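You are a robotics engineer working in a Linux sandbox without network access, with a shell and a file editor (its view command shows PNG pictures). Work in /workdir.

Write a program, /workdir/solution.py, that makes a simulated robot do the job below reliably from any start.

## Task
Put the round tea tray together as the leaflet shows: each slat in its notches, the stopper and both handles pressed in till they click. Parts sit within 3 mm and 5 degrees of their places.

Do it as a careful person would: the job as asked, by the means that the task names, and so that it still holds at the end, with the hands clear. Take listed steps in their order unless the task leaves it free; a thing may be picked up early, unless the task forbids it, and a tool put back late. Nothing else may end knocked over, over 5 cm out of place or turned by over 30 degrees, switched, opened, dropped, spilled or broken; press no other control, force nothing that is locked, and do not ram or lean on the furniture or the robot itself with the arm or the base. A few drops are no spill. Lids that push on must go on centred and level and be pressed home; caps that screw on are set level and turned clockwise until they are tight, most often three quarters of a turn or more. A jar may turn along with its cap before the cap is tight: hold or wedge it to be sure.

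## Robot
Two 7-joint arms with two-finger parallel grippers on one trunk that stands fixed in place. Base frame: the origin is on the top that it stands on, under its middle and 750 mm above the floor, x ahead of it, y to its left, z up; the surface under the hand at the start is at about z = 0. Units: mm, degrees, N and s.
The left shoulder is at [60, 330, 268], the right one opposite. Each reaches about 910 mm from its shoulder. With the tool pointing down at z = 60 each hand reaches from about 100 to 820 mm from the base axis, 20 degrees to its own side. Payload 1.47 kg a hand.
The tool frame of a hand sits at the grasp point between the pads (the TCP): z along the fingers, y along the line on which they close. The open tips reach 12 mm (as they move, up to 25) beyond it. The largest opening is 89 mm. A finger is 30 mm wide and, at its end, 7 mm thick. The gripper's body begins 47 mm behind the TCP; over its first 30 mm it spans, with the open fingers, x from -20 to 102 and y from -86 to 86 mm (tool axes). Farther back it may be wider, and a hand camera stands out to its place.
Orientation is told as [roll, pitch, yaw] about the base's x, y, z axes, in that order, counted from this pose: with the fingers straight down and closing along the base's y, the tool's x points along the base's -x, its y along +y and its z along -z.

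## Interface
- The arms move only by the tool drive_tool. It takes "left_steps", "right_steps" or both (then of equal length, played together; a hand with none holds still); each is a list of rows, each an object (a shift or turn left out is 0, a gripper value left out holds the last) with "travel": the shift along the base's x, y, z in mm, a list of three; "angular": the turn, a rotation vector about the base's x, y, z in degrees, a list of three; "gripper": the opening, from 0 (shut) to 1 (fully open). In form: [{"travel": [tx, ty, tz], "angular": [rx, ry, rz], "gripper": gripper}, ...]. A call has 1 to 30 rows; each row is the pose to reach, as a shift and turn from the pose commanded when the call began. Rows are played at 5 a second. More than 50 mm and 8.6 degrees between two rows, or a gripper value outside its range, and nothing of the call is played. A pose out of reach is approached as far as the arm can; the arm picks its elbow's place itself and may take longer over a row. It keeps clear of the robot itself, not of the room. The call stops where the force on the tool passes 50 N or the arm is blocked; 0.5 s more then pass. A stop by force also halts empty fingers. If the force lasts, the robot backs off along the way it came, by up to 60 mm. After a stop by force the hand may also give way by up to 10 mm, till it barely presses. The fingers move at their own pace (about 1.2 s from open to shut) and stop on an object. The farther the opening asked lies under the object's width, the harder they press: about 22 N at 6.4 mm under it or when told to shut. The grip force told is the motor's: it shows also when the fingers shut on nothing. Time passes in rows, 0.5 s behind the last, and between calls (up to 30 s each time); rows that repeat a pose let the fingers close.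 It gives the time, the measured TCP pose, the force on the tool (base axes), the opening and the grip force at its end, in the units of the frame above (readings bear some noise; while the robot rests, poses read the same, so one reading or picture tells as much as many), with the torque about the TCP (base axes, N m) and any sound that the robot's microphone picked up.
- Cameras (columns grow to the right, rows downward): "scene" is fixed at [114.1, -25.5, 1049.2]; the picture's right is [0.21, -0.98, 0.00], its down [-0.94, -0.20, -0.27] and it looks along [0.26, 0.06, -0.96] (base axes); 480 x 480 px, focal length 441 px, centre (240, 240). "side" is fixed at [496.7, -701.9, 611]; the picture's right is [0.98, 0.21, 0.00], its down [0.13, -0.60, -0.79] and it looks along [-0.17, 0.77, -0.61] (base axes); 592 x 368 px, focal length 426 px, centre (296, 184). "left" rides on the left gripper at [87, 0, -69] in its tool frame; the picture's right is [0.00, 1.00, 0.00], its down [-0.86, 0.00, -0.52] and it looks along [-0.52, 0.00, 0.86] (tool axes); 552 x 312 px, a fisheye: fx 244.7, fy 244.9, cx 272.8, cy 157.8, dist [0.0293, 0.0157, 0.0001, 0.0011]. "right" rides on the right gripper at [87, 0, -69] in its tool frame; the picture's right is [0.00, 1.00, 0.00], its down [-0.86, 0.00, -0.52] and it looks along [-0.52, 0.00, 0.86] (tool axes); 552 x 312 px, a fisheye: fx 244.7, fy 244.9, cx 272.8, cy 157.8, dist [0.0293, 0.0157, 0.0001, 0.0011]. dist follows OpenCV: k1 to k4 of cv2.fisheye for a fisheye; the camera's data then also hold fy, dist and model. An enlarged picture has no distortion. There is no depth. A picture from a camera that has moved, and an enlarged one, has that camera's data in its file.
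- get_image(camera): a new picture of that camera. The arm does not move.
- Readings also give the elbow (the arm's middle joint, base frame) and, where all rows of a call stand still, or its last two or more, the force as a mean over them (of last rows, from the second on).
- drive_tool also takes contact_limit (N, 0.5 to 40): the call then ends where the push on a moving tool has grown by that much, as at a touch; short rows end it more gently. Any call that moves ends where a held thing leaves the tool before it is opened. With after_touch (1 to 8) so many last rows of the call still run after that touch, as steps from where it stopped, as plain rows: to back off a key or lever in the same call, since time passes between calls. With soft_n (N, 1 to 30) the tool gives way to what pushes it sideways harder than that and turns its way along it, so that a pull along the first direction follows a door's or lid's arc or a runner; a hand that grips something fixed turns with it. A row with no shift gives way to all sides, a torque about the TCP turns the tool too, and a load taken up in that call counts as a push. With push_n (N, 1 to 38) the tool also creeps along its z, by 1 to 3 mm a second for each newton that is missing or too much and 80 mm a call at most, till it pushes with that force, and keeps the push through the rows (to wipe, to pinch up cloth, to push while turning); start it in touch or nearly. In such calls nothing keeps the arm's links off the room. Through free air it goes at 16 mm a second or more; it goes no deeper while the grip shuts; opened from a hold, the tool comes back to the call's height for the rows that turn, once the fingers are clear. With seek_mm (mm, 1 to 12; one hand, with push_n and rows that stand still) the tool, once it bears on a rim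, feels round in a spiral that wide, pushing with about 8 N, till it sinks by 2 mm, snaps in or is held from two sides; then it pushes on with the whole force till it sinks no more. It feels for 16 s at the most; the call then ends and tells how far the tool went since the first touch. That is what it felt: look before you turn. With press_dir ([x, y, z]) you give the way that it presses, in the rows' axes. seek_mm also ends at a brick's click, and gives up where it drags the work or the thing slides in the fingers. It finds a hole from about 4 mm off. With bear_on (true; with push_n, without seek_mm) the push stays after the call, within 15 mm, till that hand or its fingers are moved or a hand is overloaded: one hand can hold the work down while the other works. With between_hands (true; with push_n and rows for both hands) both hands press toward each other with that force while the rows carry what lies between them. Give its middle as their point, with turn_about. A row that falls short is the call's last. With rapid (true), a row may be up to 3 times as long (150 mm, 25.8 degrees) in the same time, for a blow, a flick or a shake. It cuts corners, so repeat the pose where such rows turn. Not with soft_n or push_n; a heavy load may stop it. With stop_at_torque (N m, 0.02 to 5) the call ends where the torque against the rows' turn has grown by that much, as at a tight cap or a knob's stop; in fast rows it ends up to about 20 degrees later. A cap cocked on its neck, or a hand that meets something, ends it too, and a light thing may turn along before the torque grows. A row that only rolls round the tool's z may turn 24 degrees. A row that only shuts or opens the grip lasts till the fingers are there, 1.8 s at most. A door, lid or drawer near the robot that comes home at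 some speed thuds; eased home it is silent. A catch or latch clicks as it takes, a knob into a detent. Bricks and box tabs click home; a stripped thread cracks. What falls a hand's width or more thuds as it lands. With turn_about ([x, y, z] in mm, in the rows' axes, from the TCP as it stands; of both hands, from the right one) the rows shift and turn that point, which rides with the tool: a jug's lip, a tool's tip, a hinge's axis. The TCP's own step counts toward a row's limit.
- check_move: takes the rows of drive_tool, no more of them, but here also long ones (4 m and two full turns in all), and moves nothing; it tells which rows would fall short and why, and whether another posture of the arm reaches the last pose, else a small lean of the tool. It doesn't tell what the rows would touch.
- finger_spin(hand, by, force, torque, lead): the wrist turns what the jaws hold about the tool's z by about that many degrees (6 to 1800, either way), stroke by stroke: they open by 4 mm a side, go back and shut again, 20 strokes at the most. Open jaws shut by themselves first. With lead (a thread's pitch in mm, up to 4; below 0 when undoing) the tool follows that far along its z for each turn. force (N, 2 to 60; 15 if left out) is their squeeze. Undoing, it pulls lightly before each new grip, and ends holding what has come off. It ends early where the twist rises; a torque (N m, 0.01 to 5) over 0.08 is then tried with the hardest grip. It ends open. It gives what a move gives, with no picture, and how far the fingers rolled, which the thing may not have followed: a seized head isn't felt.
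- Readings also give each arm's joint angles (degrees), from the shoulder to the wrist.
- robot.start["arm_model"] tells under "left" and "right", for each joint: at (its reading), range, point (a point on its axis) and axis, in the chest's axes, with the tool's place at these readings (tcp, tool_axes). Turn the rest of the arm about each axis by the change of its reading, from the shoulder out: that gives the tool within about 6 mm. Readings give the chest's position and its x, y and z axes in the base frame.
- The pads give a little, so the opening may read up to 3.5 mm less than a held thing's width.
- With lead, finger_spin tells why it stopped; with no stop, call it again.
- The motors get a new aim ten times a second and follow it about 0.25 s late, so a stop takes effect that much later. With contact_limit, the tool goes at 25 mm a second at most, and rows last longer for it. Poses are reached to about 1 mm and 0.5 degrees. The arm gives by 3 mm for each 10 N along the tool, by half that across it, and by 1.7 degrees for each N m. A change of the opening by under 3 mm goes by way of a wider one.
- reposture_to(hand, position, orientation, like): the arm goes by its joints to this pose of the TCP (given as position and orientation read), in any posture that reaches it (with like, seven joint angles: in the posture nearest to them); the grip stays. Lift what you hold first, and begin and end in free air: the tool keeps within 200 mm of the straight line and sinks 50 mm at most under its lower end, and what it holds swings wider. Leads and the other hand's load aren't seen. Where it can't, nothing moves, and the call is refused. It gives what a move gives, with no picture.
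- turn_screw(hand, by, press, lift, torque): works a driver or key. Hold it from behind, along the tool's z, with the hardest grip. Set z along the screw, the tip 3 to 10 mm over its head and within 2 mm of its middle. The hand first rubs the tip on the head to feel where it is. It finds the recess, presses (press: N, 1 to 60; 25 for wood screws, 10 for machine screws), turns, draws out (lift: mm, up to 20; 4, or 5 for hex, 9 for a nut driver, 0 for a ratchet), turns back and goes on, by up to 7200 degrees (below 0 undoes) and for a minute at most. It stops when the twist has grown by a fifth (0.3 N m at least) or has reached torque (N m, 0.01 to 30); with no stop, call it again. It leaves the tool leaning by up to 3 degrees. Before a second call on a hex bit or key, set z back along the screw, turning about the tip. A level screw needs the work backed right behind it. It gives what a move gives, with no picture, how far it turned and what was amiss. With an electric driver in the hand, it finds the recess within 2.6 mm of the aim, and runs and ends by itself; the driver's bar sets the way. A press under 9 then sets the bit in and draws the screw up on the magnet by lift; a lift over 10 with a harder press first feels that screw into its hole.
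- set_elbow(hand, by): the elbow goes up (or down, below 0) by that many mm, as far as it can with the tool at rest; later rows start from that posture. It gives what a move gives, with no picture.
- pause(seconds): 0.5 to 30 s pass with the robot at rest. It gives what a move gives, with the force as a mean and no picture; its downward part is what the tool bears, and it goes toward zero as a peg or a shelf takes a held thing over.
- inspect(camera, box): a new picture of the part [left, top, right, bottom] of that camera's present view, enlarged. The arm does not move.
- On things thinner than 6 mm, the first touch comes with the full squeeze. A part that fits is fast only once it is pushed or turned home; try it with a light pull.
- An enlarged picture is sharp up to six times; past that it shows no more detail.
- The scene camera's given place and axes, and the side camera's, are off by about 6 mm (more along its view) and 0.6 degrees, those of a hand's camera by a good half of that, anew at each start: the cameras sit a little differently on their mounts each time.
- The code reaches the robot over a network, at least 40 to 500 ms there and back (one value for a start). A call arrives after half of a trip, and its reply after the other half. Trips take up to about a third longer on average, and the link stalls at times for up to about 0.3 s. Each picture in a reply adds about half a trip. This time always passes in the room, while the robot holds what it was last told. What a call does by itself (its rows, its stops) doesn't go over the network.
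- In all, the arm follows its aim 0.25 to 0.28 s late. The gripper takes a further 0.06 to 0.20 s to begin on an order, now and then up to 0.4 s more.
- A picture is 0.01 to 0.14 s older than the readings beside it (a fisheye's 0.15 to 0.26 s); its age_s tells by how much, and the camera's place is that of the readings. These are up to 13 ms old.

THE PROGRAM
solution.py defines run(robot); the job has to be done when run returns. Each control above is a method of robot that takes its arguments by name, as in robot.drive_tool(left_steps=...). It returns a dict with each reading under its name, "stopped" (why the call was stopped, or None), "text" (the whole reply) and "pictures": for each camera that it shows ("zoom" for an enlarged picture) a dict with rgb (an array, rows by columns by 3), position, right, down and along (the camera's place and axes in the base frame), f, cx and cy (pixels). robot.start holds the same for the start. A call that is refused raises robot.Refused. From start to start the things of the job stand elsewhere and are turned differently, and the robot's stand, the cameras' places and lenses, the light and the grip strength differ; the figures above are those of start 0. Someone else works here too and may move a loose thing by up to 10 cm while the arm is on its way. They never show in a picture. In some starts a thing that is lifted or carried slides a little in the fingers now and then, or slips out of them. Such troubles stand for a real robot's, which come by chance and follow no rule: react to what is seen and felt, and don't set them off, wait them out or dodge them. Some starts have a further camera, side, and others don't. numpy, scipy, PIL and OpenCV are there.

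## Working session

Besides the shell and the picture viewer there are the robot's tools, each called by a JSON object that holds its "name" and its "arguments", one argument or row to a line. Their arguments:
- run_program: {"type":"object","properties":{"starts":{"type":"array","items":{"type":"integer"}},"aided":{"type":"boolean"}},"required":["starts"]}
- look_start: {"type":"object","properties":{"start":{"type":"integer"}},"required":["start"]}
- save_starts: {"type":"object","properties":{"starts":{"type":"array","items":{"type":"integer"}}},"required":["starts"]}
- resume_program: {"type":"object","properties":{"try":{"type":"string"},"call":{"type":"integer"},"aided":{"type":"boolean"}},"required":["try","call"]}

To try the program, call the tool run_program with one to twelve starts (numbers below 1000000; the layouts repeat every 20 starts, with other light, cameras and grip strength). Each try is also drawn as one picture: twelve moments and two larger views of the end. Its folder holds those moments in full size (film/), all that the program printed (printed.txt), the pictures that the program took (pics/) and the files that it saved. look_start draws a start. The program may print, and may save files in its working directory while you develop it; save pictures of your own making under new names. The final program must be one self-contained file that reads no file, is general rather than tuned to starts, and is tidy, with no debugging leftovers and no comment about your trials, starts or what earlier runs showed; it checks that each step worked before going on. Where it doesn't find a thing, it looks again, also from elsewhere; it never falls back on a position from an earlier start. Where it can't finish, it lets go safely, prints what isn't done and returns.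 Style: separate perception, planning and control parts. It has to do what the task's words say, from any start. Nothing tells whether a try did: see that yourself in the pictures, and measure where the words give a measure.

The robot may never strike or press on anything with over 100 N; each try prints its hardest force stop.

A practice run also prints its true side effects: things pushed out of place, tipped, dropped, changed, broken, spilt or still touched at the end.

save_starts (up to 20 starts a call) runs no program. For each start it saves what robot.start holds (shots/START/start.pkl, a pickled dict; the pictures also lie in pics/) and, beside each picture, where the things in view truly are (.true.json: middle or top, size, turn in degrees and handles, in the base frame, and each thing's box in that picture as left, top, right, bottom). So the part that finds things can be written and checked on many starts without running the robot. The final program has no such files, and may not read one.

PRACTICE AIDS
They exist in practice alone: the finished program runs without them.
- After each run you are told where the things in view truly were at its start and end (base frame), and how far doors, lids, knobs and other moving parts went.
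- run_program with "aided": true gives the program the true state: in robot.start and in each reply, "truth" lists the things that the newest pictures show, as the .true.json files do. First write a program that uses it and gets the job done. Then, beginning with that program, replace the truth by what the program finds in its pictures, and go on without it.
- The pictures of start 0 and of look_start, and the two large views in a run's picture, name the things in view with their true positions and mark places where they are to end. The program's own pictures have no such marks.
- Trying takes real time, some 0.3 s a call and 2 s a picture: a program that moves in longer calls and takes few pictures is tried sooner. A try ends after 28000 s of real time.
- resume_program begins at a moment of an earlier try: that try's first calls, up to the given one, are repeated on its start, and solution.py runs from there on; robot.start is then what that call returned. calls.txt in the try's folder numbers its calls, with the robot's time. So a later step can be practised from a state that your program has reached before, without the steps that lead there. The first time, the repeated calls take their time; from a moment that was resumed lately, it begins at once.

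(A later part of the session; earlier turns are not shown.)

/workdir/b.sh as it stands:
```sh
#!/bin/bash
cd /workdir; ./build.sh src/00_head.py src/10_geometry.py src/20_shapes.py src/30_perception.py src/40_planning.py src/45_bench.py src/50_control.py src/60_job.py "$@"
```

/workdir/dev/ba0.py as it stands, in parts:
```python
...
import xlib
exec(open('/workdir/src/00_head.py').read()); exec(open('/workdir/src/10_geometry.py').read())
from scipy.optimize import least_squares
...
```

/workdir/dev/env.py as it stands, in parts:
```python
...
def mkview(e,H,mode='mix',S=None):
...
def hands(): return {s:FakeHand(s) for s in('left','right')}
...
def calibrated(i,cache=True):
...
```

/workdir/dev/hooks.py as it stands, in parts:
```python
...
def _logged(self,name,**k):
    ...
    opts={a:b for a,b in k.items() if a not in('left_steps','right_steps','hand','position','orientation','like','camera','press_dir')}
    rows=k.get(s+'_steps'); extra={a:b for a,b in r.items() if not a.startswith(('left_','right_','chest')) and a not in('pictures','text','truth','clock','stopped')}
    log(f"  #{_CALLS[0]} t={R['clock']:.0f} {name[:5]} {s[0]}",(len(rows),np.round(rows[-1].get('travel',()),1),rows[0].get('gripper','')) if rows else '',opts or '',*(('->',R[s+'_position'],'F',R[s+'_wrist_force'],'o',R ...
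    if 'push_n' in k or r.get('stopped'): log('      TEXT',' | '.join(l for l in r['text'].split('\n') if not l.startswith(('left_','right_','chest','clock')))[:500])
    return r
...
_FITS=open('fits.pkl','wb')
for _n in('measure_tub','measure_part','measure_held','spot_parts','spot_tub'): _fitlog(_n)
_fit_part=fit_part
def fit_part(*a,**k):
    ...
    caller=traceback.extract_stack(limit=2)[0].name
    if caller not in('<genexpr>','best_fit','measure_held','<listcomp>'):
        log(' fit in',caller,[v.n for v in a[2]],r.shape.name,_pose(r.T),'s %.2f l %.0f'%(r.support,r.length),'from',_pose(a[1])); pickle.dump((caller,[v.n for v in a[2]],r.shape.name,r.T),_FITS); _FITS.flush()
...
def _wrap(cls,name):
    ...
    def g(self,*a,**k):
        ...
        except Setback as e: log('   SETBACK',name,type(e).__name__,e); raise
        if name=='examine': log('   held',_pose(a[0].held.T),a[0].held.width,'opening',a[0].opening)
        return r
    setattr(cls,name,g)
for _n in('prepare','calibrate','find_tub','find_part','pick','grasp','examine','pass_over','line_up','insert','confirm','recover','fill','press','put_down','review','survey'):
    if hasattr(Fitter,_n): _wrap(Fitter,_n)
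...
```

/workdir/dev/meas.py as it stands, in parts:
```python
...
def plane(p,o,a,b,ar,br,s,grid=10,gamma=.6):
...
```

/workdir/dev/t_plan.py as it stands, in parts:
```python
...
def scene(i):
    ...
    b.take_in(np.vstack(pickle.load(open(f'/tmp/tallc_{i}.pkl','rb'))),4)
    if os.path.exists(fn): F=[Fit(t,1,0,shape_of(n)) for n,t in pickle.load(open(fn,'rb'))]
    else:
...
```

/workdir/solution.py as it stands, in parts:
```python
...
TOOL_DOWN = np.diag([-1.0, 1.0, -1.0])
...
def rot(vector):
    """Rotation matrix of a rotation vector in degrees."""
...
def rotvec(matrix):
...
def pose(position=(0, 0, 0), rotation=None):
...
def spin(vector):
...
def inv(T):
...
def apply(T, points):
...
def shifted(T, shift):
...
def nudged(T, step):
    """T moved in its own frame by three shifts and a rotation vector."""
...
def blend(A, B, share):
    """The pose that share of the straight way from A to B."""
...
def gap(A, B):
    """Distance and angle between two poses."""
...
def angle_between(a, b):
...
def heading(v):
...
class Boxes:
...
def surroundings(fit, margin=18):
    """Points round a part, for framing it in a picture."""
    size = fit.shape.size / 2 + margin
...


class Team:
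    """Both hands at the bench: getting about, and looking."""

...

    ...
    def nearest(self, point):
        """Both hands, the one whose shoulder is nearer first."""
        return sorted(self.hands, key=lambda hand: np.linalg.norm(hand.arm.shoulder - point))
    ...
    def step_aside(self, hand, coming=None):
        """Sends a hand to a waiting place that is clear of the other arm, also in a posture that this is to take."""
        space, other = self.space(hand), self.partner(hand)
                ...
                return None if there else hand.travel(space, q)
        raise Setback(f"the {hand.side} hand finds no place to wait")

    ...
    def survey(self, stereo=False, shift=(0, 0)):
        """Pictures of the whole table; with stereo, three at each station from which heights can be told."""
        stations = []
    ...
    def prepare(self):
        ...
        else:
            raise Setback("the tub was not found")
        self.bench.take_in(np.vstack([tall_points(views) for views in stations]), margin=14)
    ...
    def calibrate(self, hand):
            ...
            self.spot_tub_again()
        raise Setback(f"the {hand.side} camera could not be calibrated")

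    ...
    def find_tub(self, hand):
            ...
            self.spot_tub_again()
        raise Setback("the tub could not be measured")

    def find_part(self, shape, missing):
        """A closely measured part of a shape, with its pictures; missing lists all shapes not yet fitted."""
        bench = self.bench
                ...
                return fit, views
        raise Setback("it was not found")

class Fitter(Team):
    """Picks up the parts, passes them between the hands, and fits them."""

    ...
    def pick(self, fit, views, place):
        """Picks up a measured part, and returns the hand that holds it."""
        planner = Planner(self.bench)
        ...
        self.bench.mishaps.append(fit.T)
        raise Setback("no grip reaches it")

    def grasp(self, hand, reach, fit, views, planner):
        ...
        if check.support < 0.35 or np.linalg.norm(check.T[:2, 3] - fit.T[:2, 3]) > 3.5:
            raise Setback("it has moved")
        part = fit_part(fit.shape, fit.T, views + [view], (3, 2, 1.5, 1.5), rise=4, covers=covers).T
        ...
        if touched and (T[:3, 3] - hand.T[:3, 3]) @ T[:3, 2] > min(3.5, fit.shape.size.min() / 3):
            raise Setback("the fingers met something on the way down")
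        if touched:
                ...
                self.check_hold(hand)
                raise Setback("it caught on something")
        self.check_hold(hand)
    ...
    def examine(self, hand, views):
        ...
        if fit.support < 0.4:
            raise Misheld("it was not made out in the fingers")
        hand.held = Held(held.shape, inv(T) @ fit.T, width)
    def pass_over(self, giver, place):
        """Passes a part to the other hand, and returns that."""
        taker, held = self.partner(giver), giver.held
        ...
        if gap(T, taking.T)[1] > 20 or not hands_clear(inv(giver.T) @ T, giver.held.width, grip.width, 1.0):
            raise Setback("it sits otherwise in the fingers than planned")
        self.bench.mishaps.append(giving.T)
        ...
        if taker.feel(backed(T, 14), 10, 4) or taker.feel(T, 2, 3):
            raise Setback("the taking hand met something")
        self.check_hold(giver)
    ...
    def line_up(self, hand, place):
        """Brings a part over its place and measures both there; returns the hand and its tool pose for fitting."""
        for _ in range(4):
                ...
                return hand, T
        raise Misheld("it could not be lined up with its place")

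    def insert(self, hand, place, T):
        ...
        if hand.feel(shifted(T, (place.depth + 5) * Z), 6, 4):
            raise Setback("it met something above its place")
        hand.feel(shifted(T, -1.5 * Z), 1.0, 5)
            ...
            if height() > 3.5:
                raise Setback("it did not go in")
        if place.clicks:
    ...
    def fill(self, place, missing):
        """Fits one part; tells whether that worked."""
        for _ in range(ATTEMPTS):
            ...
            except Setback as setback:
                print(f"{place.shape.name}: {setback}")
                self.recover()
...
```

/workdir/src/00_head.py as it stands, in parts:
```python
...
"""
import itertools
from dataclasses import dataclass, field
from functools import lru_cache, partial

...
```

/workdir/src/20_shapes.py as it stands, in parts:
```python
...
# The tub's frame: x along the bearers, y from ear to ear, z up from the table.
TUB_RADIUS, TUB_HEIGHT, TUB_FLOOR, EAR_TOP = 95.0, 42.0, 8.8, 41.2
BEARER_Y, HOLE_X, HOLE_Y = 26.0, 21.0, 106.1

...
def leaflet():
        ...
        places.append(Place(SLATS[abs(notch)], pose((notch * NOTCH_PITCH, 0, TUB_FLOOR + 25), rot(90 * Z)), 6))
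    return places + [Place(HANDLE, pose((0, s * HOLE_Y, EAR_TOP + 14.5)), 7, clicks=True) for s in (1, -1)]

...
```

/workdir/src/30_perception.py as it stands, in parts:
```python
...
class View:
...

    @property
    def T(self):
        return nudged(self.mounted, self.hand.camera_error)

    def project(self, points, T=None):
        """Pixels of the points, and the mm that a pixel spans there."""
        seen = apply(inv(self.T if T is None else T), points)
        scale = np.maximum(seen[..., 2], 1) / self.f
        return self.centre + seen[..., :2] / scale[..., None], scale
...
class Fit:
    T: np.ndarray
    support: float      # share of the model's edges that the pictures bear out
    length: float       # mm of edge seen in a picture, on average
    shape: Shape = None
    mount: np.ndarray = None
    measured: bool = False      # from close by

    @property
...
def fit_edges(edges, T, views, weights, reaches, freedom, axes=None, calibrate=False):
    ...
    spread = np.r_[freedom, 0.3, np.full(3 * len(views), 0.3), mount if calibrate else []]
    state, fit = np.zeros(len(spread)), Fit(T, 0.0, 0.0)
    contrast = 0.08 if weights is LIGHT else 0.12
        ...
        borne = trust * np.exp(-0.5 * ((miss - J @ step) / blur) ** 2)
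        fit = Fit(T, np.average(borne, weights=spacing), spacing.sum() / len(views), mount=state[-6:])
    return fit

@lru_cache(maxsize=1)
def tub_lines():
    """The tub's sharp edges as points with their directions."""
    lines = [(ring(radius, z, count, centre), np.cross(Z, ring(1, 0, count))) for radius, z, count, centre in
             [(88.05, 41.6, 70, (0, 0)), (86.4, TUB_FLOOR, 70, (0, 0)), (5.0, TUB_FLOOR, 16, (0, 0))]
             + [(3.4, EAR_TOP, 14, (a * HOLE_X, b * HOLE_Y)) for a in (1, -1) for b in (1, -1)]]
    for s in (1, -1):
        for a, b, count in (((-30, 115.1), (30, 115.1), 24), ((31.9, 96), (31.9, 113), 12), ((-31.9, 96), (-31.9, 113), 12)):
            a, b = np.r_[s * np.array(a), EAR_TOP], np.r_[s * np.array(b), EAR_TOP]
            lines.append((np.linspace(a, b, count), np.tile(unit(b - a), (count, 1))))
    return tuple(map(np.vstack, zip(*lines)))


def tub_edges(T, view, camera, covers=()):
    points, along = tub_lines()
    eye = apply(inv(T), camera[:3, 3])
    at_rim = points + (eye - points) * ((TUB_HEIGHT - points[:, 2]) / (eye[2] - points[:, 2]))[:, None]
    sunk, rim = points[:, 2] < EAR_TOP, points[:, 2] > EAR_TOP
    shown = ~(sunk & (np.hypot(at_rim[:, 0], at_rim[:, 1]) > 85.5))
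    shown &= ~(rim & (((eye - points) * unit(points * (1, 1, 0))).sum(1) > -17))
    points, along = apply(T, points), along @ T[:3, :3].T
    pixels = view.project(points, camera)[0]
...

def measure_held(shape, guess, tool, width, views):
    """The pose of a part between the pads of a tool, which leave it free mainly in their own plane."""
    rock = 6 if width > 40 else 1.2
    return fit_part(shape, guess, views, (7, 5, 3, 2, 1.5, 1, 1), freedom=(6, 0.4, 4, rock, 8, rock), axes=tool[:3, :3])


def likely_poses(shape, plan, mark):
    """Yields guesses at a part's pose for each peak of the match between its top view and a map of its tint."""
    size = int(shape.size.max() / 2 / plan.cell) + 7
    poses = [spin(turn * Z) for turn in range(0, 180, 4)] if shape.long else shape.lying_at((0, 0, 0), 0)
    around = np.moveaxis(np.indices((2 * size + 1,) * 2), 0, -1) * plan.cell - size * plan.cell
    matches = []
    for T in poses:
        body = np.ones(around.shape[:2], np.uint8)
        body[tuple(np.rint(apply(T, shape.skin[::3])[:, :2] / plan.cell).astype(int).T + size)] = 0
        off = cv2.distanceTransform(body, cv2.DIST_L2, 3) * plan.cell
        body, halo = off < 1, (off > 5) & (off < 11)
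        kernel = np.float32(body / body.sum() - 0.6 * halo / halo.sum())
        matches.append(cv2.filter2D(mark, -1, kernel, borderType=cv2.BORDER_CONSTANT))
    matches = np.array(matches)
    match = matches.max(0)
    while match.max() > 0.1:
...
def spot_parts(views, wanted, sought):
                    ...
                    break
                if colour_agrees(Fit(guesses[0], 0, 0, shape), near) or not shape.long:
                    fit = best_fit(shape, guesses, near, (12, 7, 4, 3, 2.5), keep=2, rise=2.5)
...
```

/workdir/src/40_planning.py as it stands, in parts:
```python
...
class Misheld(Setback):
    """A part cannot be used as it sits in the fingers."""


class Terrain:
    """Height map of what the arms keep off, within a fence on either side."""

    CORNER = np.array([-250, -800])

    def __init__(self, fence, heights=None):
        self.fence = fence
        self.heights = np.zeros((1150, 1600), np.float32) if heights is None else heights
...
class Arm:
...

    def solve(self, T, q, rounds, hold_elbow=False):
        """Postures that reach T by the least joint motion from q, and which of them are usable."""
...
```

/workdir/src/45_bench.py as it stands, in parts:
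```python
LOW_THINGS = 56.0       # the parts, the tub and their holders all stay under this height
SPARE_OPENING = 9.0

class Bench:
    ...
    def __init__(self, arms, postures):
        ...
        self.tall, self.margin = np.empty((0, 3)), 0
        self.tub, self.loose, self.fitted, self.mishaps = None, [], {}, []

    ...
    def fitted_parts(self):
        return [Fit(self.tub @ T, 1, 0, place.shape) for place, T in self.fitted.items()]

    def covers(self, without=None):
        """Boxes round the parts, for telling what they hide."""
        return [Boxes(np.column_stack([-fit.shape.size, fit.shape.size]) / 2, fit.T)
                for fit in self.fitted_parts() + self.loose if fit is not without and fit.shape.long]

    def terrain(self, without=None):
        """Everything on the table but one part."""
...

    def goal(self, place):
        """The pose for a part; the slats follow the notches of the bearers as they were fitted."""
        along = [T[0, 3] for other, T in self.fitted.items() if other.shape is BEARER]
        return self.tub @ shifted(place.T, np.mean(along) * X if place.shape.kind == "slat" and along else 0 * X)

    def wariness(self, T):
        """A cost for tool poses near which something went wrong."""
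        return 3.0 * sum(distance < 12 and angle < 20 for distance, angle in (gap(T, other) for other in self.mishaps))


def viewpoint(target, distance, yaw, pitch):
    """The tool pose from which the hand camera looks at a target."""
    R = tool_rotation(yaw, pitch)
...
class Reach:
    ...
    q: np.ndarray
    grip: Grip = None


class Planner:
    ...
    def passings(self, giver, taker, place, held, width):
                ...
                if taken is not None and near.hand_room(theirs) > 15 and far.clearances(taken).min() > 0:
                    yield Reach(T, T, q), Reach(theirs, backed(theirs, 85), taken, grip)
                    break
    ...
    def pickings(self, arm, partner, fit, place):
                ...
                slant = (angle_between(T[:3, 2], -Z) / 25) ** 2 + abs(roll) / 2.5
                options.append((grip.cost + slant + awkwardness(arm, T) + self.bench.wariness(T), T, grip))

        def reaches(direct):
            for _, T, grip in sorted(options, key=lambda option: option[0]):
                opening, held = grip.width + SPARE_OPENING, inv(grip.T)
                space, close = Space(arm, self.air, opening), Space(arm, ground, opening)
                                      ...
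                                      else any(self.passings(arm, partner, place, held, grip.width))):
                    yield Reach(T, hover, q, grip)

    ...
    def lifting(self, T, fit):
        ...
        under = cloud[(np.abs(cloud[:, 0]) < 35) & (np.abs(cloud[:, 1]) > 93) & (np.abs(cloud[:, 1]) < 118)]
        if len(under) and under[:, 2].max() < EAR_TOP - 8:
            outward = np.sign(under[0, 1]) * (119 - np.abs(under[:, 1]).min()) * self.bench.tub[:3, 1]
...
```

```bash
cd /workdir && grep -n "stops so far" runs/009_start10/log.txt | cut -c1-330 | sed -n '1,3p;$p'; sed -n 108,120p runs/009_start10/log.txt | cut -c1-420; cat runs/009_start10/printed.txt | tail -5; cat runs/010_start10/printed.txt | tail -3; ls runs/010_start10
```

```text
== insert right stopper[ 0.   0.  13.8] [302.8  -0.2  40.2] yaw 0.0 pitch 25.6 roll -179.9 [real 265 cpu 48]
  #77 t=143 drive r (2, array([ 2.3, -0.6,  0. ]), '')  -> [304.0, 0.5, 102.9] F [-0.9, 0.0, 0.3] o 14.0 g 27.5  {"right joints allow a turn about the tool's z of": [70.0, -270.0]}
  #78 t=146 drive r (10, array([ -1.2,  -0.7, -51.7]), '') {'contact_limit': 4} -> [302.8, -2.1, 51.1] F [-0.8, -0.3, -0.2] o 14.0 g 28.1  {"right joints allow a turn about the tool's z of": [60.0, -290.0]}
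  #79 t=149 drive r (14, array([ -0. ,   1.9, -12.4]), '') {'contact_limit': 5} -> [302.6, 0.0, 42.2] F [1.9, -0.8, -1.7] o 14.0 g 27.7 stopped in row 12 (right hand): the force on the tool changed by as much as was asked; the commanded pose now lies on the row's line, as far along as the tool got {"right joints allow a turn about the tool's z of": [60.0, -290.0], 'heard': 'snap', 'stopped in row 12 (right hand)': "t
      TEXT right joints allow a turn about the tool's z of: [60.0, -290.0] | heard: snap | stopped in row 12 (right hand): the force on the tool changed by as much as was asked; the commanded pose now lies on the row's line, as far along as the tool got
  #80 t=152 drive r (12, array([], dtype=float64), '') {'push_n': 25} -> [302.4, -0.1, 41.1] F [0.3, -9.5, 23.2] o 14.0 g 27.9  {"right joints allow a turn about the tool's z of": [50.0, -290.0]}
      TEXT right joints allow a turn about the tool's z of: [50.0, -290.0]
  #81 t=153 drive r (2, array([0. , 0. , 0.5]), '')  -> [302.4, 0.0, 41.1] F [-0.5, -10.1, 23.2] o 14.0 g 28.1  {"right joints allow a turn about the tool's z of": [50.0, -290.0]}
  #82 t=155 drive r (2, array([], dtype=float64), 0.25842696629213485)  -> [302.3, -0.1, 41.1] F [0.4, 0.8, 0.1] o 23.0 g 0.0  {"right joints allow a turn about the tool's z of": [60.0, -290.0]}
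  #83 t=156 drive r (6, array([-10.9,   0.1,  22.5]), '') {'contact_limit': 5} -> [299.7, 1.1, 39.2] F [0.7, 0.4, 0.6] o 23.0 g 0.0 stopped in row 3 (right hand): the force on the tool changed by as much as was asked; the commanded pose now lies on the row's line, as far along as the tool got {"right joints allow a turn about the tool's z of": [60.0, -290.0], 'stopped in row 3 (right hand)': "the force on the tool ch
      TEXT right joints allow a turn about the tool's z of: [60.0, -290.0] | stopped in row 3 (right hand): the force on the tool changed by as much as was asked; the commanded pose now lies on the row's line, as far along as the tool got
  #84 t=157 drive r (3, array([ 0.,  0., 35.]), '')  -> [299.9, 0.7, 73.1] F [-0.1, 0.1, 0.0] o 23.0 g 0.0  {"right joints allow a turn about the tool's z of": [60.0, -280.0]}
== confirm right stopper[ 0.   0.  13.8] [real 299 cpu 48]
short pale slat: it cannot be fitted from this grip
short pale slat: it cannot be fitted from this grip
short pale slat: it cannot be fitted from this grip
Not fitted: short pale slat, short pale slat, handle, handle
calls 254 real 870 cpu 75
-3 z0 71.0 [275.4, -0.8, 61.4] [1.3, -0.1, -1.6] [0.01, -0.05, -0.03] stopped in row 14 (l
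3 z0 72.4 [281.5, -1.1, 67.5] [-0.7, 0.3, -0.4] [0.01, -0.01, -0.02] stopped in row 10 (l
    more [280.2, -0.7, 66.5] [-1.4, 1.0, 3.3] [0.12, 0.05, 0.05]
calls.txt
film
film.png
noise.pkl
pics
printed.txt
solution.py
```

```bash
cd /workdir && cat dev/t_cal.py | head -50; cat dev/ds.py; cat dev/t_fit.py | head -40
```

```text
from env import *
rng=np.random.default_rng(0)
for i,s in ((5,'right'),(6,'left'),(9,'right'),(15,'right'),(15,'left')):
    L,T,S=layout(i); H=hands(); d=shift_of(T); W=[mkview(e,H) for e in L if e['tag']=='tub' and e['side']==s]
    f=fit_edges(tub_edges,pose((*(d+(302,0)),0)),W,LIGHT,(7,5,4,3,2,1.5,1.2,1,1),(20,20,.2,.03,.03,10),calibrate=True); print(i,s,f.support,f.mount,f.T[:3,3])
    if i==9:
        ims=[]
        for v in W[:4]:
            im=show(v.rgb); C=nudged(v.T,f.mount)
            for u in tub_edges(f.T,v,C)[1]: cv2.circle(im,tuple(int(round(x*8)) for x in u),6,(0,0,255),-1,cv2.LINE_AA,3)
            ims.append(im)
        grid(ims,4,460)
import pickle,glob,cv2,numpy as np
def load(run):
    L,T,S=pickle.load(open(f'/workdir/runs/{run}/log.pkl','rb'))
    for e in L: e['pic']['rgb']=cv2.imdecode(e['pic']['rgb'],1)
    return L,T,S
def show(rgb,gamma=.6): return (255*(rgb[...,::-1]/255.)**gamma).astype('u1').copy()
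def grid(ims,cols,size=None,out='/workdir/pics/m.png'):
    if size: ims=[cv2.resize(i,(size,int(size*i.shape[0]/i.shape[1])),interpolation=cv2.INTER_AREA) for i in ims]
    ims=[i if i.ndim==3 else cv2.cvtColor(i,cv2.COLOR_GRAY2BGR) for i in ims]
    H=max(i.shape[0] for i in ims)+2; W=max(i.shape[1] for i in ims)+2
    ims=[cv2.copyMakeBorder(i,0,H-i.shape[0],0,W-i.shape[1],0) for i in ims]; ims+=[ims[0]*0]*(-len(ims)%cols)
    cv2.imwrite(out,np.vstack([np.hstack(ims[i:i+cols]) for i in range(0,len(ims),cols)]))
RUNS={int(r.split('start')[1]):r.split('/')[-1] for r in sorted(glob.glob('/workdir/runs/00[678]_start*'))}
def layout(i): return load(RUNS[i])
PARTS=('slat','bearer','handle','stopper')
def parts(T): return [t for t in T if t['name'].endswith(PARTS)]
np.set_printoptions(precision=2,suppress=True,linewidth=200)
from env import *
def hyps(sh,c,yaw):
    if sh.kind=='slat': return [pose(c,rot(yaw*Z)@rot(r*X)) for r in(0,90)]
    if sh.kind=='bearer': return [pose(c,rot(yaw*Z)@rot(r*X)) for r in(0,90,-90)]
    if sh.kind=='handle': return [pose(c,rot(a*Z)) for a in range(0,180,30)]+[pose(c,rot(a*Z)@rot(90*X)) for a in range(0,360,30)]
    return [pose(c),pose(c,rot(180*X))]+[pose(c,rot(a*Z)@rot(t*X)) for a in range(0,360,45) for t in(40,100)]
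exec(os.environ.get("SET",""))
rng=np.random.default_rng(0); ims=[]; R={}
for i in map(int,sys.argv[2:]):
    L,T,S,H,tub=calibrated(i)
    for t in parts(T):
        if not t['name'].endswith(tuple(sys.argv[1].split(','))): continue
        V=[mkview(e,H) for e in L if e['tag']=='part' and e['truth']['centre']==t['centre']][:2]
        if len(V)<2: continue
        sh=shape_of(t['name']); c=np.array(t['centre']); t0=time.time()
        F=sorted([fit_part(sh,h,V,(9,5,3,2,2,2) if sh.kind in('slat','bearer') else (6,5,4,3,2,2)) for h in hyps(sh,c+rng.normal(size=3)*1.5,t['yaw'])],key=lambda f:-f.support)
        f=F[0]; alt=[g for g in F if sh.error(g.T,f.T)[1]>20]; tilt=angle_between(f.T[:3,2],Z); tt=t['tilt']
        if sh.kind=='slat': tilt=min(tilt,180-tilt); tt=min(tt,180-tt)
        err=f.T[:3,3]-c; m=f.support-(alt[0].support if alt else 0)
        R.setdefault(sh.name,[]).append((*err,tilt-tt,f.support,m,time.time()-t0))
        if np.abs(err).max()>2 or abs(tilt-tt)>7 or m<.03 or f.support<.5:
            print(i,t['name'],c,t['tilt'],describe(f),'margin %.2f'%m); ims+=[overlay(v,[f]) for v in V]
for k,r in R.items(): r=np.array(r); print(k,len(r),'med',np.median(r,0),'sd',r[:,:4].std(0),'min',r[:,4:6].min(0))
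if ims: grid(ims[:12],4,400)
```

```bash
cd /workdir && cat > dev/t_geo.py <<'EOF'
from env import *
from scipy.optimize import minimize
sets=[]
for i in (0,2,3,5,7,9,12,15,18):
    L,T,S,H,tub=calibrated(i)
    for s in H: sets.append((tub,[mkview(e,H) for e in L if e['tag']=='tub' and e['side']==s]))
def lines(p):
    rr,rz,fr,fz,hz,ez,ey,ex,hy=p
    L=[(ring(radius,z,count,centre),np.cross(Z,ring(1,0,count))) for radius,z,count,centre in [(rr,rz,70,(0,0)),(fr,fz,70,(0,0)),(5.,hz,16,(0,0))]+[(3.4,ez,14,(a*HOLE_X,b*hy)) for a in(1,-1) for b in(1,-1)]]
    for s in(1,-1):
        for a,b,count in(((-30,ey),(30,ey),24),((ex,96),(ex,113),12),((-ex,96),(-ex,113),12)):
            a,b=np.r_[s*np.array(a),ez],np.r_[s*np.array(b),ez]; L.append((np.linspace(a,b,count),np.tile(unit(b-a),(count,1))))
    return tuple(map(np.vstack,zip(*L)))
def score(p):
    global tub_lines,EAR_TOP
    l=lines(p); tub_lines=lambda:l; EAR_TOP=p[5]
    return np.mean([fit_edges(tub_edges,tub,V,LIGHT,(2,1,1),(20,20,2,.03,.03,10),calibrate=True).support for tub,V in sets])
p=np.array([88.05,41.6,86.4,8.8,8.8,41.2,115.1,31.9,106.1]); print(score(p))
for fz,fr in((8.8,86.4),(9.2,86.3),(9.2,86),(9.6,86),(9.6,86.4),(9.2,86.7),(8.4,86.7),(8,87),(7,87.5)):
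    q=p.copy(); q[2:4]=fr,fz; print('floor',fz,fr,'%.4f'%score(q))
for hz in(8,8.4,9.2,9.6): q=p.copy(); q[4]=hz; print('hole',hz,'%.4f'%score(q))
for rz,rr in((41.3,88.05),(41.3,88.2),(41.9,88),(41.9,87.8)): q=p.copy(); q[:2]=rr,rz; print('rim',rz,rr,'%.4f'%score(q))
EOF
python dev/t_geo.py
```

```text
0.765669710413642
floor 8.8 86.4 0.7657
floor 9.2 86.3 0.7657
floor 9.2 86 0.7657
floor 9.6 86 0.7657
floor 9.6 86.4 0.7657
floor 9.2 86.7 0.7657
floor 8.4 86.7 0.7657
floor 8 87 0.7657
floor 7 87.5 0.7657
hole 8 0.7657
hole 8.4 0.7657
hole 9.2 0.7657
hole 9.6 0.7657
rim 41.3 88.05 0.7657
rim 41.3 88.2 0.7657
rim 41.9 88 0.7657
rim 41.9 87.8 0.7657
```

```bash
cd /workdir && sed -i 's/    global tub_lines,EAR_TOP/    import env/; s/tub_lines=lambda:l; EAR_TOP=p\[5\]/env.tub_lines=lambda:l; env.EAR_TOP=p[5]/' dev/t_geo.py && python dev/t_geo.py
```

```text
0.765669710413642
floor 8.8 86.4 0.7657
floor 9.2 86.3 0.7752
floor 9.2 86 0.7554
floor 9.6 86 0.7755
floor 9.6 86.4 0.7621
floor 9.2 86.7 0.7475
floor 8.4 86.7 0.7566
floor 8 87 0.7440
floor 7 87.5 0.7182
hole 8 0.7746
hole 8.4 0.7714
hole 9.2 0.7591
hole 9.6 0.7536
rim 41.3 88.05 0.7726
rim 41.3 88.2 0.7708
rim 41.9 88 0.7511
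rim 41.9 87.8 0.7586
```

```bash
cd /workdir && python - <<'EOF'
src=open('dev/t_geo.py').read().split("p=np.array([88.05")[0]
import sys; sys.path.insert(0,'dev'); exec(src)
p=np.array([88.05,41.4,86.1,9.6,8.3,41.2,115.1,31.9,106.1]); best=score(p)
for step in(.3,.15):
  for k in range(9):
    for s in(1,-1):
        while True:
            q=p.copy(); q[k]+=s*step*(1 if k in(1,3,4,5) else .5)
            if k==5: break
            v=score(q)
            if v>best+2e-4: best,p=v,q
            else: break
  print(p,best)
score(p); F=[fit_edges(tub_edges,tub,V,LIGHT,(2,1,1,1),(20,20,5,.03,.03,10),calibrate=True) for tub,V in sets]
print('z',np.array([f.T[2,3] for f in F]), np.mean([f.T[2,3] for f in F]))
EOF
```

```text
[ 88.05  41.4   86.1    9.6    8.    41.2  115.1   31.9  106.25] 0.7909117987993668
[ 88.12  41.4   86.1    9.6    8.    41.2  115.1   31.9  106.25] 0.7919294712374855
z [ 0.44 -0.42  0.6  -2.71  0.83 -0.04  0.44  0.3   0.35  0.58  0.74  0.25  0.45  0.44 -0.38 -2.46  0.62  0.13] 0.008698153463703241
```

```bash
cd /workdir && mkdir -p old && cp -r src old/src_009 && python - <<'EOF'
import re
def sub(f,a,b,n=1):
    s=open(f).read(); assert s.count(a)>=1,(f,a); open(f,'w').write(s.replace(a,b) if n==0 else s.replace(a,b,n))
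sub('src/00_head.py','from dataclasses import dataclass, field','from dataclasses import dataclass')
f='src/20_shapes.py'
sub(f,'95.0, 42.0, 8.8, 41.2\nBEARER_Y, HOLE_X, HOLE_Y = 26.0, 21.0, 106.1','95.0, 42.0, 10.0\nBEARER_Y, HOLE_X, HOLE_Y = 26.3, 21.0, 106.1')
sub(f,'TUB_RADIUS, TUB_HEIGHT, TUB_FLOOR, EAR_TOP =','TUB_RADIUS, TUB_HEIGHT, TUB_FLOOR =')
sub(f,'EAR_TOP + 14.5','TUB_HEIGHT + 14.5')
f='src/30_perception.py'
s=open(f).read()
a=s.index('@lru_cache(maxsize=1)\ndef tub_lines'); b=s.index('    shown = ~(sunk')
s=s[:a]+'''@lru_cache(maxsize=1)
def tub_lines():
    """The tub's sharp edges as points with their directions."""
    ear = TUB_HEIGHT - 0.35
    circles = [(88.1, TUB_HEIGHT - 0.15, 70, (0, 0)), (86.1, TUB_FLOOR, 70, (0, 0)), (5.0, TUB_FLOOR - 1.5, 16, (0, 0))]
    circles += [(3.4, ear, 14, (a * HOLE_X, b * HOLE_Y)) for a in (1, -1) for b in (1, -1)]
    lines = [(ring(*circle), np.cross(Z, ring(1, 0, circle[2]))) for circle in circles]
    sides = ((-30, 115.1), (30, 115.1), 24), ((31.9, 96), (31.9, 113), 12), ((-31.9, 96), (-31.9, 113), 12)
    for s, (a, b, count) in itertools.product((1, -1), sides):
        a, b = np.r_[s * np.array(a), ear], np.r_[s * np.array(b), ear]
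        lines.append((np.linspace(a, b, count), np.tile(unit(b - a), (count, 1))))
    return tuple(map(np.vstack, zip(*lines)))


def tub_edges(T, view, camera, covers=()):
    points, along = tub_lines()
    eye = apply(inv(T), camera[:3, 3])
    at_rim = points + (eye - points) * ((TUB_HEIGHT - points[:, 2]) / (eye[2] - points[:, 2]))[:, None]
    sunk = points[:, 2] <= TUB_FLOOR
    rim = ~sunk & (np.hypot(points[:, 0], points[:, 1]) < 90)
'''+s[b:]
a=s.index('def measure_held'); b=s.index('def likely_poses')
s=s[:a]+'''def measure_held(shape, guess, tool, width, views):
    """The pose of a part that may have slid between the pads of a tool, mainly in their own plane."""
    rock, centre = 6 if width > 40 else 1.2, pose(tip_reach(width) * Z)
    slides = [pose((x, 0, z), rot(turn * Y)) for x, z, turn in
              ((0, 0, 0), (9, 0, 0), (-9, 0, 0), (0, 6, 0), (0, 0, 12), (0, 0, -12))]
    guesses = [tool @ centre @ slide @ inv(tool @ centre) @ guess for slide in slides]
    return best_fit(shape, guesses, views, (7, 5, 3, 2, 1.5, 1, 1), freedom=(6, 0.4, 4, rock, 8, rock), axes=tool[:3, :3])


def check_held(shape, guess, tool, view):
    """The pose of a part in a tool from the tool's own camera, which cannot tell its depth or its pitch."""
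    return fit_part(shape, guess, [view], (4, 3, 2, 1.5, 1), freedom=(3, 0.4, 0.02, 0.1, 0.02, 1), axes=tool[:3, :3])


def measure_fitted(shape, T, views, covers):
    """The pose of a part at or near its place T."""
    guesses = [T, shifted(T, 5 * Z)]
    return best_fit(shape, guesses, views, (4, 3, 2, 1.5, 1.5), rise=8, covers=covers)


'''+s[b:]
s=s.replace('''    @property
    def cloud(self):
        return apply(self.T, self.shape.skin)
''','''    @property
    def cloud(self):
        return apply(self.T, self.shape.skin)

    def box(self, margin=0.0):
        size = self.shape.size / 2 + margin
        return Boxes(np.column_stack([-size, size]), self.T)
''').replace('''    support: float      # share of the model's edges that the pictures bear out
    length: float       # mm of edge seen in a picture, on average
    shape: Shape = None
''','''    shape: Shape = None
    support: float = 0.0        # share of the model's edges that the pictures bear out
    length: float = 0.0         # mm of edge seen in a picture, on average
''').replace('Fit(T, 0.0, 0.0)','Fit(T)').replace('Fit(T, np.average(borne','Fit(T, None, np.average(borne').replace('Fit(guesses[0], 0, 0, shape)','Fit(guesses[0], shape)')
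open(f,'w').write(s)

f='src/45_bench.py'
sub(f,'SPARE_OPENING = 9.0','SPARE_OPENING, LEAST_SPARE = 9.0, 3.7')
sub(f,'self.tub, self.loose, self.fitted, self.mishaps = None, [], {}, []','self.tub, self.loose, self.fitted = None, [], {}\n        self.vacated, self.mishaps = [], []')
sub(f,'Fit(self.tub @ T, 1, 0, place.shape)','Fit(self.tub @ T, place.shape)')
s=open(f).read()
a=s.index('    def covers('); b=s.index('    def terrain(')
s=s[:a]+'''    def covers(self, without=None):
        """Boxes round the long parts but one, for telling what they hide."""
        parts = [Fit(self.tub @ T, place.shape) for place, T in self.fitted.items() if place is not without]
        return [fit.box() for fit in parts + self.loose if fit is not without and fit.shape.long]

'''+s[b:]
a=s.index('    def goal('); b=s.index('    def wariness(')
s=s[:a]+'''    def goal(self, place):
        """The pose for a part. The bearers have play along their slots, and the slats follow their notches."""
        if place.shape.kind != "slat":
            return self.tub @ place.T
        sides = np.array([BEARER_Y, -BEARER_Y])
        slats = [T[0, 3] - other.T[0, 3] + (sides - T[1, 3]) * T[0, 0] / T[1, 0]
                 for other, T in self.fitted.items() if other.shape.kind == "slat"]
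        left, right = np.mean(slats, 0) if slats else [T[0, 3] for other, T in self.fitted.items() if other.shape is BEARER]
        skew = np.clip(np.degrees((right - left) / (2 * BEARER_Y)), -3, 3)
        return self.tub @ shifted(place.T, (left + right) / 2 * X) @ spin(skew * Z)

'''+s[b:]
s=s.replace('''    grip: Grip = None
''','''    grip: Grip = None
    opening: float = None
''')
s=s.replace("Reach(theirs, backed(theirs, 85), taken, grip)","Reach(theirs, backed(theirs, 85), taken, grip, grip.width + SPARE_OPENING)")
s=s.replace('''                options.append((grip.cost + slant + awkwardness(arm, T) + self.bench.wariness(T), T, grip))
''','''                cost = grip.cost + slant + awkwardness(arm, T) + self.bench.wariness(T)
                taken = Grip(inv(fit.T) @ T, grip.width, grip.cost, grip.fits) if grip.width > 40 else grip
                options += [(cost, T, taken, SPARE_OPENING), (cost + 4, T, taken, LEAST_SPARE + 1)]
''').replace('''            for _, T, grip in sorted(options, key=lambda option: option[0]):
                opening, held = grip.width + SPARE_OPENING, inv(grip.T)''','''            for _, T, grip, spare in sorted(options, key=lambda option: option[0]):
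                opening, held = grip.width + spare, inv(grip.T)''').replace("yield Reach(T, hover, q, grip)","yield Reach(T, hover, q, grip, opening)")
s=s.replace("< EAR_TOP - 8","< TUB_HEIGHT - 9")
s+='''
    def pressings(self, arm, fit):
        """Yields the reaches for pressing on a part's top with the shut finger tips."""
        top = apply(fit.T, (fit.shape.size[2] / 2) * Z)
        poses = [pose(top + tip_reach(0) * Z, tool_rotation(heading(fit.T[:, 0]) + turn)) for turn in (90, -90, 0, 180)]
        for T in sorted(poses, key=lambda T: awkwardness(arm, T) + self.bench.wariness(T)):
            hover = shifted(T, max(LOW_THINGS + 8 - top[2], 20) * Z)
            q = Space(arm, self.air, 0).posture(hover, 4, then=[shifted(T, -8 * Z)])
            if q is not None:
                yield Reach(T, hover, q)

    def restings(self, arm, shape, held, width):
        """Yields the reaches for laying a held part down level, best where a part has lain before."""
        axes = np.vstack([held[:3, :3].T, -held[:3, :3].T])
        level = Rotation.align_vectors([Z], [axes[axes[:, 2].argmax()]])[0].as_matrix()
        load = apply(held, shape.outline)
        close, space = Space(arm, self.ground, width + SPARE_OPENING, load), Space(arm, self.air, width, load)
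        spare = [self.bench.tub @ pose((x, y, 0)) for x in (0, -80, 80) for y in (170, -170, 240, -240)]
        for spot, turn in itertools.product(self.bench.vacated[::-1] + spare, (0, 180, 90, -90)):
            R = TOOL_DOWN @ level
            R = rot((heading(spot[:, 0]) + turn - heading(R @ held[:3, 0])) * Z) @ R
            T = pose(np.r_[spot[:2, 3] - (R @ held[:3, 3])[:2], -(load @ R[2]).min()], R)
            hover = shifted(T, (LOW_THINGS + 8) * Z)
            q = space.posture(hover, 4, then=[T]) if close.hand_room(T) > -3 else None
            if q is not None:
                yield Reach(T, hover, q)
'''
open(f,'w').write(s)
EOF
cat > src/50_control.py <<'EOF'
# ======================================================================
# Control: the two hands
# ======================================================================

class Link:
    """The robot, with its newest readings and a count of the clicks that it has heard."""

    def __init__(self, robot):
        self.robot = robot
        self.readings, self.clicks = robot.start, 0

    def call(self, name, **arguments):
        try:
            reply = getattr(self.robot, name)(**arguments)
        except self.robot.Refused as refusal:
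            raise Blocked(f"{name} was refused: {refusal}") from None
        if "left_position" in reply:
            self.readings = reply
        self.clicks += sum(str(reply.get("heard")).count(sound) for sound in ("snap", "click"))
        return reply


@dataclass
class Held:
    shape: Shape
    T: np.ndarray       # the part in the tool's frame
    width: float
    setbacks: int = 0


class Hand:
    """One arm with its gripper and its camera.

    Each move ends a little off its aim, anew each time. So moves are reckoned from the aim,
    which the rows of drive_tool count from, and not from the measured pose."""

    GIVE = np.array([0.15, 0.15, 0.3])      # mm for each N, along the tool's axes

    def __init__(self, link, side):
        self.link, self.side = link, side
        self.arm = Arm(side, link.robot.start)
        self.lens = link.robot.start["pictures"][side]
        self.camera_error, self.held = np.zeros(6), None
        self.aim, self.openings = self.T, [self._read("opening")]

    def _read(self, name):
        return np.array(self.link.readings[f"{self.side}_{name}"], float)

    @property
    def T(self):
        turn = Rotation.from_euler("xyz", self._read("orientation"), degrees=True)
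        return pose(self._read("position"), turn.as_matrix() @ TOOL_DOWN)

    @property
    def q(self):
        return self._read("joint angles")

    @property
    def force(self):
        return self._read("wrist_force")

    @property
    def opening(self):
        return float(self._read("opening"))

    @property
    def load(self):
        return self.held and apply(self.held.T, self.held.shape.outline)

    @property
    def part(self):
        return Fit(self.T @ self.held.T, self.held.shape)

    @property
    def boxes(self):
        return gripper_boxes(self.opening).at(self.T)

    def grips(self, width):
        """Whether the fingers stand as they do on a thing of that width."""
        return width - 4.0 < self.opening < width + 2.5

    def _arrive(self, aim):
        """Notes the aim after a move, unless the readings speak against it."""
        unloaded = self.T @ pose(-self.GIVE * (self.force @ self.T[:3, :3]))
        distance, angle = gap(aim, unloaded)
        self.aim = aim if distance < 3 and angle < 2 else unloaded
        self.openings.append(self.opening)

    def _drive(self, rows, **options):
        return self.link.call("drive_tool", **{f"{self.side}_steps": rows}, **options)

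    def line(self, T, pace=30.0, rest=1, **options):
        """Moves the tool straight to T, at most pace mm in a row; tells whether it was stopped."""
        shift, turn = T[:3, 3] - self.aim[:3, 3], rotvec(T[:3, :3] @ self.aim[:3, :3].T)
        count = min(int(max(np.linalg.norm(shift) / pace, np.linalg.norm(turn) / 7)) + 1, 30 - rest)
        shares = np.minimum(np.arange(1, count + rest + 1) / count, 1)
        stopped = self._drive([{"travel": (s * shift).tolist(), "angular": (s * turn).tolist()} for s in shares],
                              **options)["stopped"]
        share = (self.T[:3, 3] - self.aim[:3, 3]) @ shift / max(shift @ shift, 1e-6) if stopped else 1
        self._arrive(blend(self.aim, T, np.clip(share, 0, 1)))
        return bool(stopped)

    def feel(self, T, pace, limit):
        """Moves straight to T but stops where the force has grown by limit; tells whether it did."""
        return self.line(T, pace, contact_limit=limit)

    def open_to(self, opening):
        self._drive([{"gripper": float(np.clip(opening / FULL_OPENING, 0, 1))}] * 2)
        self.openings = [self.opening]

    def hop(self, q):
        """Goes by the joints to posture q; tells whether it got there."""
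        T = self.arm.tool(q)[0]
        angles = Rotation.from_matrix(T[:3, :3] @ TOOL_DOWN).as_euler("xyz", degrees=True)
        reply = self.link.call("reposture_to", hand=self.side, position=T[:3, 3].tolist(),
                               orientation=angles.tolist(), like=q.tolist())
        self._arrive(T)
        return not reply["stopped"] and np.abs(self.q - q).max() < 25

    def travel(self, space, q):
        """Goes to posture q along a clear route."""
        route = space.route(self.q, q)
        if route is None:
            raise Blocked(f"no clear way for the {self.side} hand")
        for stop in route:
            arrived = self.hop(stop)
            self.check_hold()
            if not arrived:
                raise Setback(f"the {self.side} hand was held up")

    def check_hold(self):
        if self.held and not self.grips(self.held.width):
            part, self.held = self.part, None
            raise Dropped(part)

    def close_on(self, shape, grip, T):
        """Shuts the fingers on a part that lies as a grip at tool pose T expects it."""
        self.open_to(0)
        if not self.grips(grip.width):
            raise Setback("the fingers did not close on it as they should")
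        self.held = Held(shape, shifted(inv(grip.T), apply(inv(self.T), T[:3, 3]) * (1, 0, 1)), grip.width)

    def let_go(self, spare):
        """Opens the fingers by spare mm and draws them back off the part."""
        self.open_to(self.opening + spare)
        self.held = None
        self.feel(backed(self.aim, 25), 6, 6)

    def pixels(self, points):
        """Where points show in the hand camera's fisheye picture."""
        seen = apply(inv(nudged(self.T @ CAMERA_MOUNT, self.camera_error)), points)
        off = np.maximum(np.hypot(seen[:, 0], seen[:, 1]), 1e-9)
        angle = np.arctan2(off, seen[:, 2])
        bent = angle * (1 + sum(k * angle ** (2 * n + 2) for n, k in enumerate(self.lens["dist"])))
        return (self.lens["cx"], self.lens["cy"]) + seen[:, :2] * (bent / off)[:, None] * self.lens["f"]

    def look(self, points=None, shields=()):
        """An enlarged picture that takes in the points, or else the middle of the view."""
        rows, columns = self.lens["rgb"].shape[:2]
        low, high = np.array([(columns - rows) / 2, 0]), np.array([(columns + rows) / 2, rows])
        if points is not None:
            pixels = self.pixels(points)
            low = np.clip(pixels.min(0), (low[0] - 50, 0), (high[0], rows - 50))
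            high = np.clip(pixels.max(0), low + 50, (high[0] + 50, rows))
        picture = self.link.call("inspect", camera=self.side, box=[int(v) for v in (*low, *high)])["pictures"]["zoom"]
        told = pose(picture["position"], frame_from(x=picture["right"], z=picture["along"]))
        return View(picture, blend(told, self.T @ CAMERA_MOUNT, 0.5), self, [self.boxes, *shields])
EOF
python - <<'EOF'
f='/workdir/src/40_planning.py'; s=open(f).read()
s=s.replace('''    """A part cannot be used as it sits in the fingers."""
''','''    """A part cannot be used as it sits in the fingers."""


class Dropped(Setback):
    """A part has left the fingers, at about the given place."""

    def __init__(self, part):
        super().__init__("it slipped out of the fingers")
        self.part = part
''')
open(f,'w').write(s)
EOF
cat > src/60_job.py <<'EOF'
# ======================================================================
# The job
# ======================================================================

ATTEMPTS = 5
# Survey stations on one side: the camera's x and y, and the x on the table at which it looks.
STATIONS = ((430, 130, 400), (470, 330, 500), (400, 330, 290))
STATION_SHIFTS = ((0, 0), (-50, -40), (30, 30))
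# Waiting places of a tool, from its shoulder: ahead, outward and up.
WAITING = ((250, 0, 70), (270, 90, 130), (150, 220, 90), (300, 30, 260), (60, 280, 120))
SEATED = 2.8                    # mm above its place from which on a part has entered its seat
PRESS_FORCES = (18, 26, 34)
TOLERANCE = (2.5, 4.2)          # mm and degrees


def surroundings(fit, margin=18):
    """Points round a part, for framing it in a picture."""
    return fit.box(margin).corners()[0]


class Team:
    """Both hands at the bench: getting about, and looking."""

    def __init__(self, robot):
        self.link = Link(robot)
        self.hands = [Hand(self.link, "right"), Hand(self.link, "left")]
        self.bench = Bench([hand.arm for hand in self.hands], [hand.q for hand in self.hands])

    def partner(self, hand):
        return self.hands[hand is self.hands[0]]

    def nearest(self, point):
        """Both hands, the one whose shoulder is nearer first."""
        return sorted(self.hands, key=lambda hand: np.linalg.norm(hand.arm.shoulder - point))

    def space(self, hand, alone=False):
        other = self.partner(hand)
        return Space(hand.arm, self.bench.airspace(), hand.opening, hand.load,
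                     None if alone else other.arm.obstacle(other.q, other.load))

    def step_aside(self, hand, coming=None):
        """Sends a hand to a waiting place that is clear of the other arm, also in a posture that this is to take."""
        space, other = self.space(hand), self.partner(hand)
        future = other.arm.obstacle(other.q if coming is None else coming, other.load)
        for room, (ahead, outward, up) in itertools.product((40, 15), WAITING):
            T = pose(hand.arm.shoulder + (ahead, np.sign(hand.arm.shoulder[1]) * outward, up), tool_rotation(180))
            there = gap(T, hand.T)[0] < 10
            q = hand.q if there else space.posture(T, 5)
            if q is not None and hand.arm.room(q, future) > room:
                return None if there else hand.travel(space, q)
        raise Blocked(f"the {hand.side} hand finds no place to wait")

    def go(self, hand, q, alone=True):
        """Takes a hand to a posture, if alone then once the other is out of its way; tells whether it got there."""
        try:
            if alone:
                self.step_aside(self.partner(hand), q)
            hand.travel(self.space(hand), q)
        except Blocked:
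            return False
        return True

    def views(self, hand, points, distance, count, taken=(), options=CLOSE_VIEWS, apart=25, alone=True):
        """The pictures taken so far of some points, and more from other directions till there are count."""
        space, views, target = self.space(hand, alone), list(taken), points.mean(0)
        shields = [] if alone else [self.partner(hand).boxes]
        for yaw, pitch, farther in options:
            if len(views) >= count:
                break
            T = viewpoint(target, distance * farther, heading(target - hand.arm.shoulder) + 180 + yaw, pitch)
            eye = (T @ CAMERA_MOUNT)[:3, 3]
            if any(angle_between(eye - target, view.T[:3, 3] - target) < apart for view in views) \
                    or self.bench.fixed.clearance(np.linspace(target, eye, 20)[5:]).min() < 0 \
                    or any(shield.hides(points, eye).mean() > 0.3 for shield in shields):
                continue
            q = space.posture(T, 10, near=hand.q)
            if q is not None and self.go(hand, q, alone):
                views.append(hand.look(points, shields))
        return views

    def survey(self, shift, stereo=False):
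        """Pictures of the whole table; with stereo, three at each station from which heights can be told."""
        stations = []
        for hand, (x, y, ahead) in itertools.product(self.hands, STATIONS):
            outward = np.sign(hand.arm.shoulder[1]) * Y
            R = tool_rotation(180, 31.2 + np.degrees(np.arctan2(ahead - x, 450)))
            T = pose(np.array([x + shift[0], 0, 450]) + (y + shift[1]) * outward - R @ CAMERA_MOUNT[:3, 3], R)
            steps = [shifted(T, -40 * X), shifted(T, 40 * outward)] if stereo else []
            q = self.space(hand, alone=True).posture(T, 5, then=steps)
            if q is not None and self.go(hand, q):
                stations.append([hand.look()])
                for step in steps:
                    hand.line(step, 45)
                    stations[-1].append(hand.look())
        return stations

    def prepare(self):
        """Finds the tub and what stands around it, calibrates both cameras on the tub, and spots the parts."""
        for hand in self.hands:
            q = hand.arm.raised(hand.q, 335)
            if q is not None:
                hand.hop(q)
        for shift in STATION_SHIFTS:
            stations = self.survey(shift, stereo=True)
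            self.bench.tub = spot_tub([views[0] for views in stations]) if len(stations) > 3 else None
            if self.bench.tub is not None:
                break
        else:
            raise Setback("the tub was not found")
        self.bench.take_in(np.vstack([tall_points(views) for views in stations]), margin=14)
        for hand in self.hands:
            self.calibrate(hand)
        self.bench.take_in(np.vstack([tall_points(views) for views in stations]), margin=4)
        self.bench.loose = spot_parts([views[0] for views in stations], [place.shape for place in leaflet()],
                                      self.bench.may_hold_parts)
        self.bench.bound()

    def tub_outline(self):
        return apply(self.bench.tub, ring(125, 25, 16))

    def calibrate(self, hand):
        for distance in (270, 310, 250):
            views = self.views(hand, self.tub_outline(), distance, 5, options=ROUND_VIEWS, apart=15)
            fit = measure_tub(self.bench.tub, views, rough=True, calibrate=True)
            if len(views) >= 3 and fit.support > 0.55:
                hand.camera_error, self.bench.tub = fit.mount, fit.T
                return
            self.spot_tub_again()
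        raise Setback(f"the {hand.side} camera could not be calibrated")

    def spot_tub_again(self):
        for shift in STATION_SHIFTS:
            T = spot_tub([views[0] for views in self.survey(shift)])
            if T is not None:
                self.bench.tub = min((T @ S for S in HALF_TURN), key=lambda T: gap(T, self.bench.tub)[1])
                return
        raise Setback("the tub was not found")

    def find_tub(self, hand, count=2, taken=(), covers=()):
        """Measures the tub anew, seeking it over the whole table if it has gone; returns the pictures."""
        for _ in range(3):
            views = self.views(hand, self.tub_outline(), 250, count, taken, apart=35)
            fit = measure_tub(self.bench.tub, views, self.bench.covers() + list(covers), rough=True)
            if fit.support > 0.5:
                self.bench.tub = fit.T
                return views
            self.spot_tub_again()
            taken = ()
        raise Setback("the tub could not be measured")

    def find_part(self, shape, missing):
        """A closely measured part of a shape, with its pictures; missing lists all shapes not yet fitted."""
        bench, shifts = self.bench, itertools.cycle(STATION_SHIFTS)
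        for _ in range(8):
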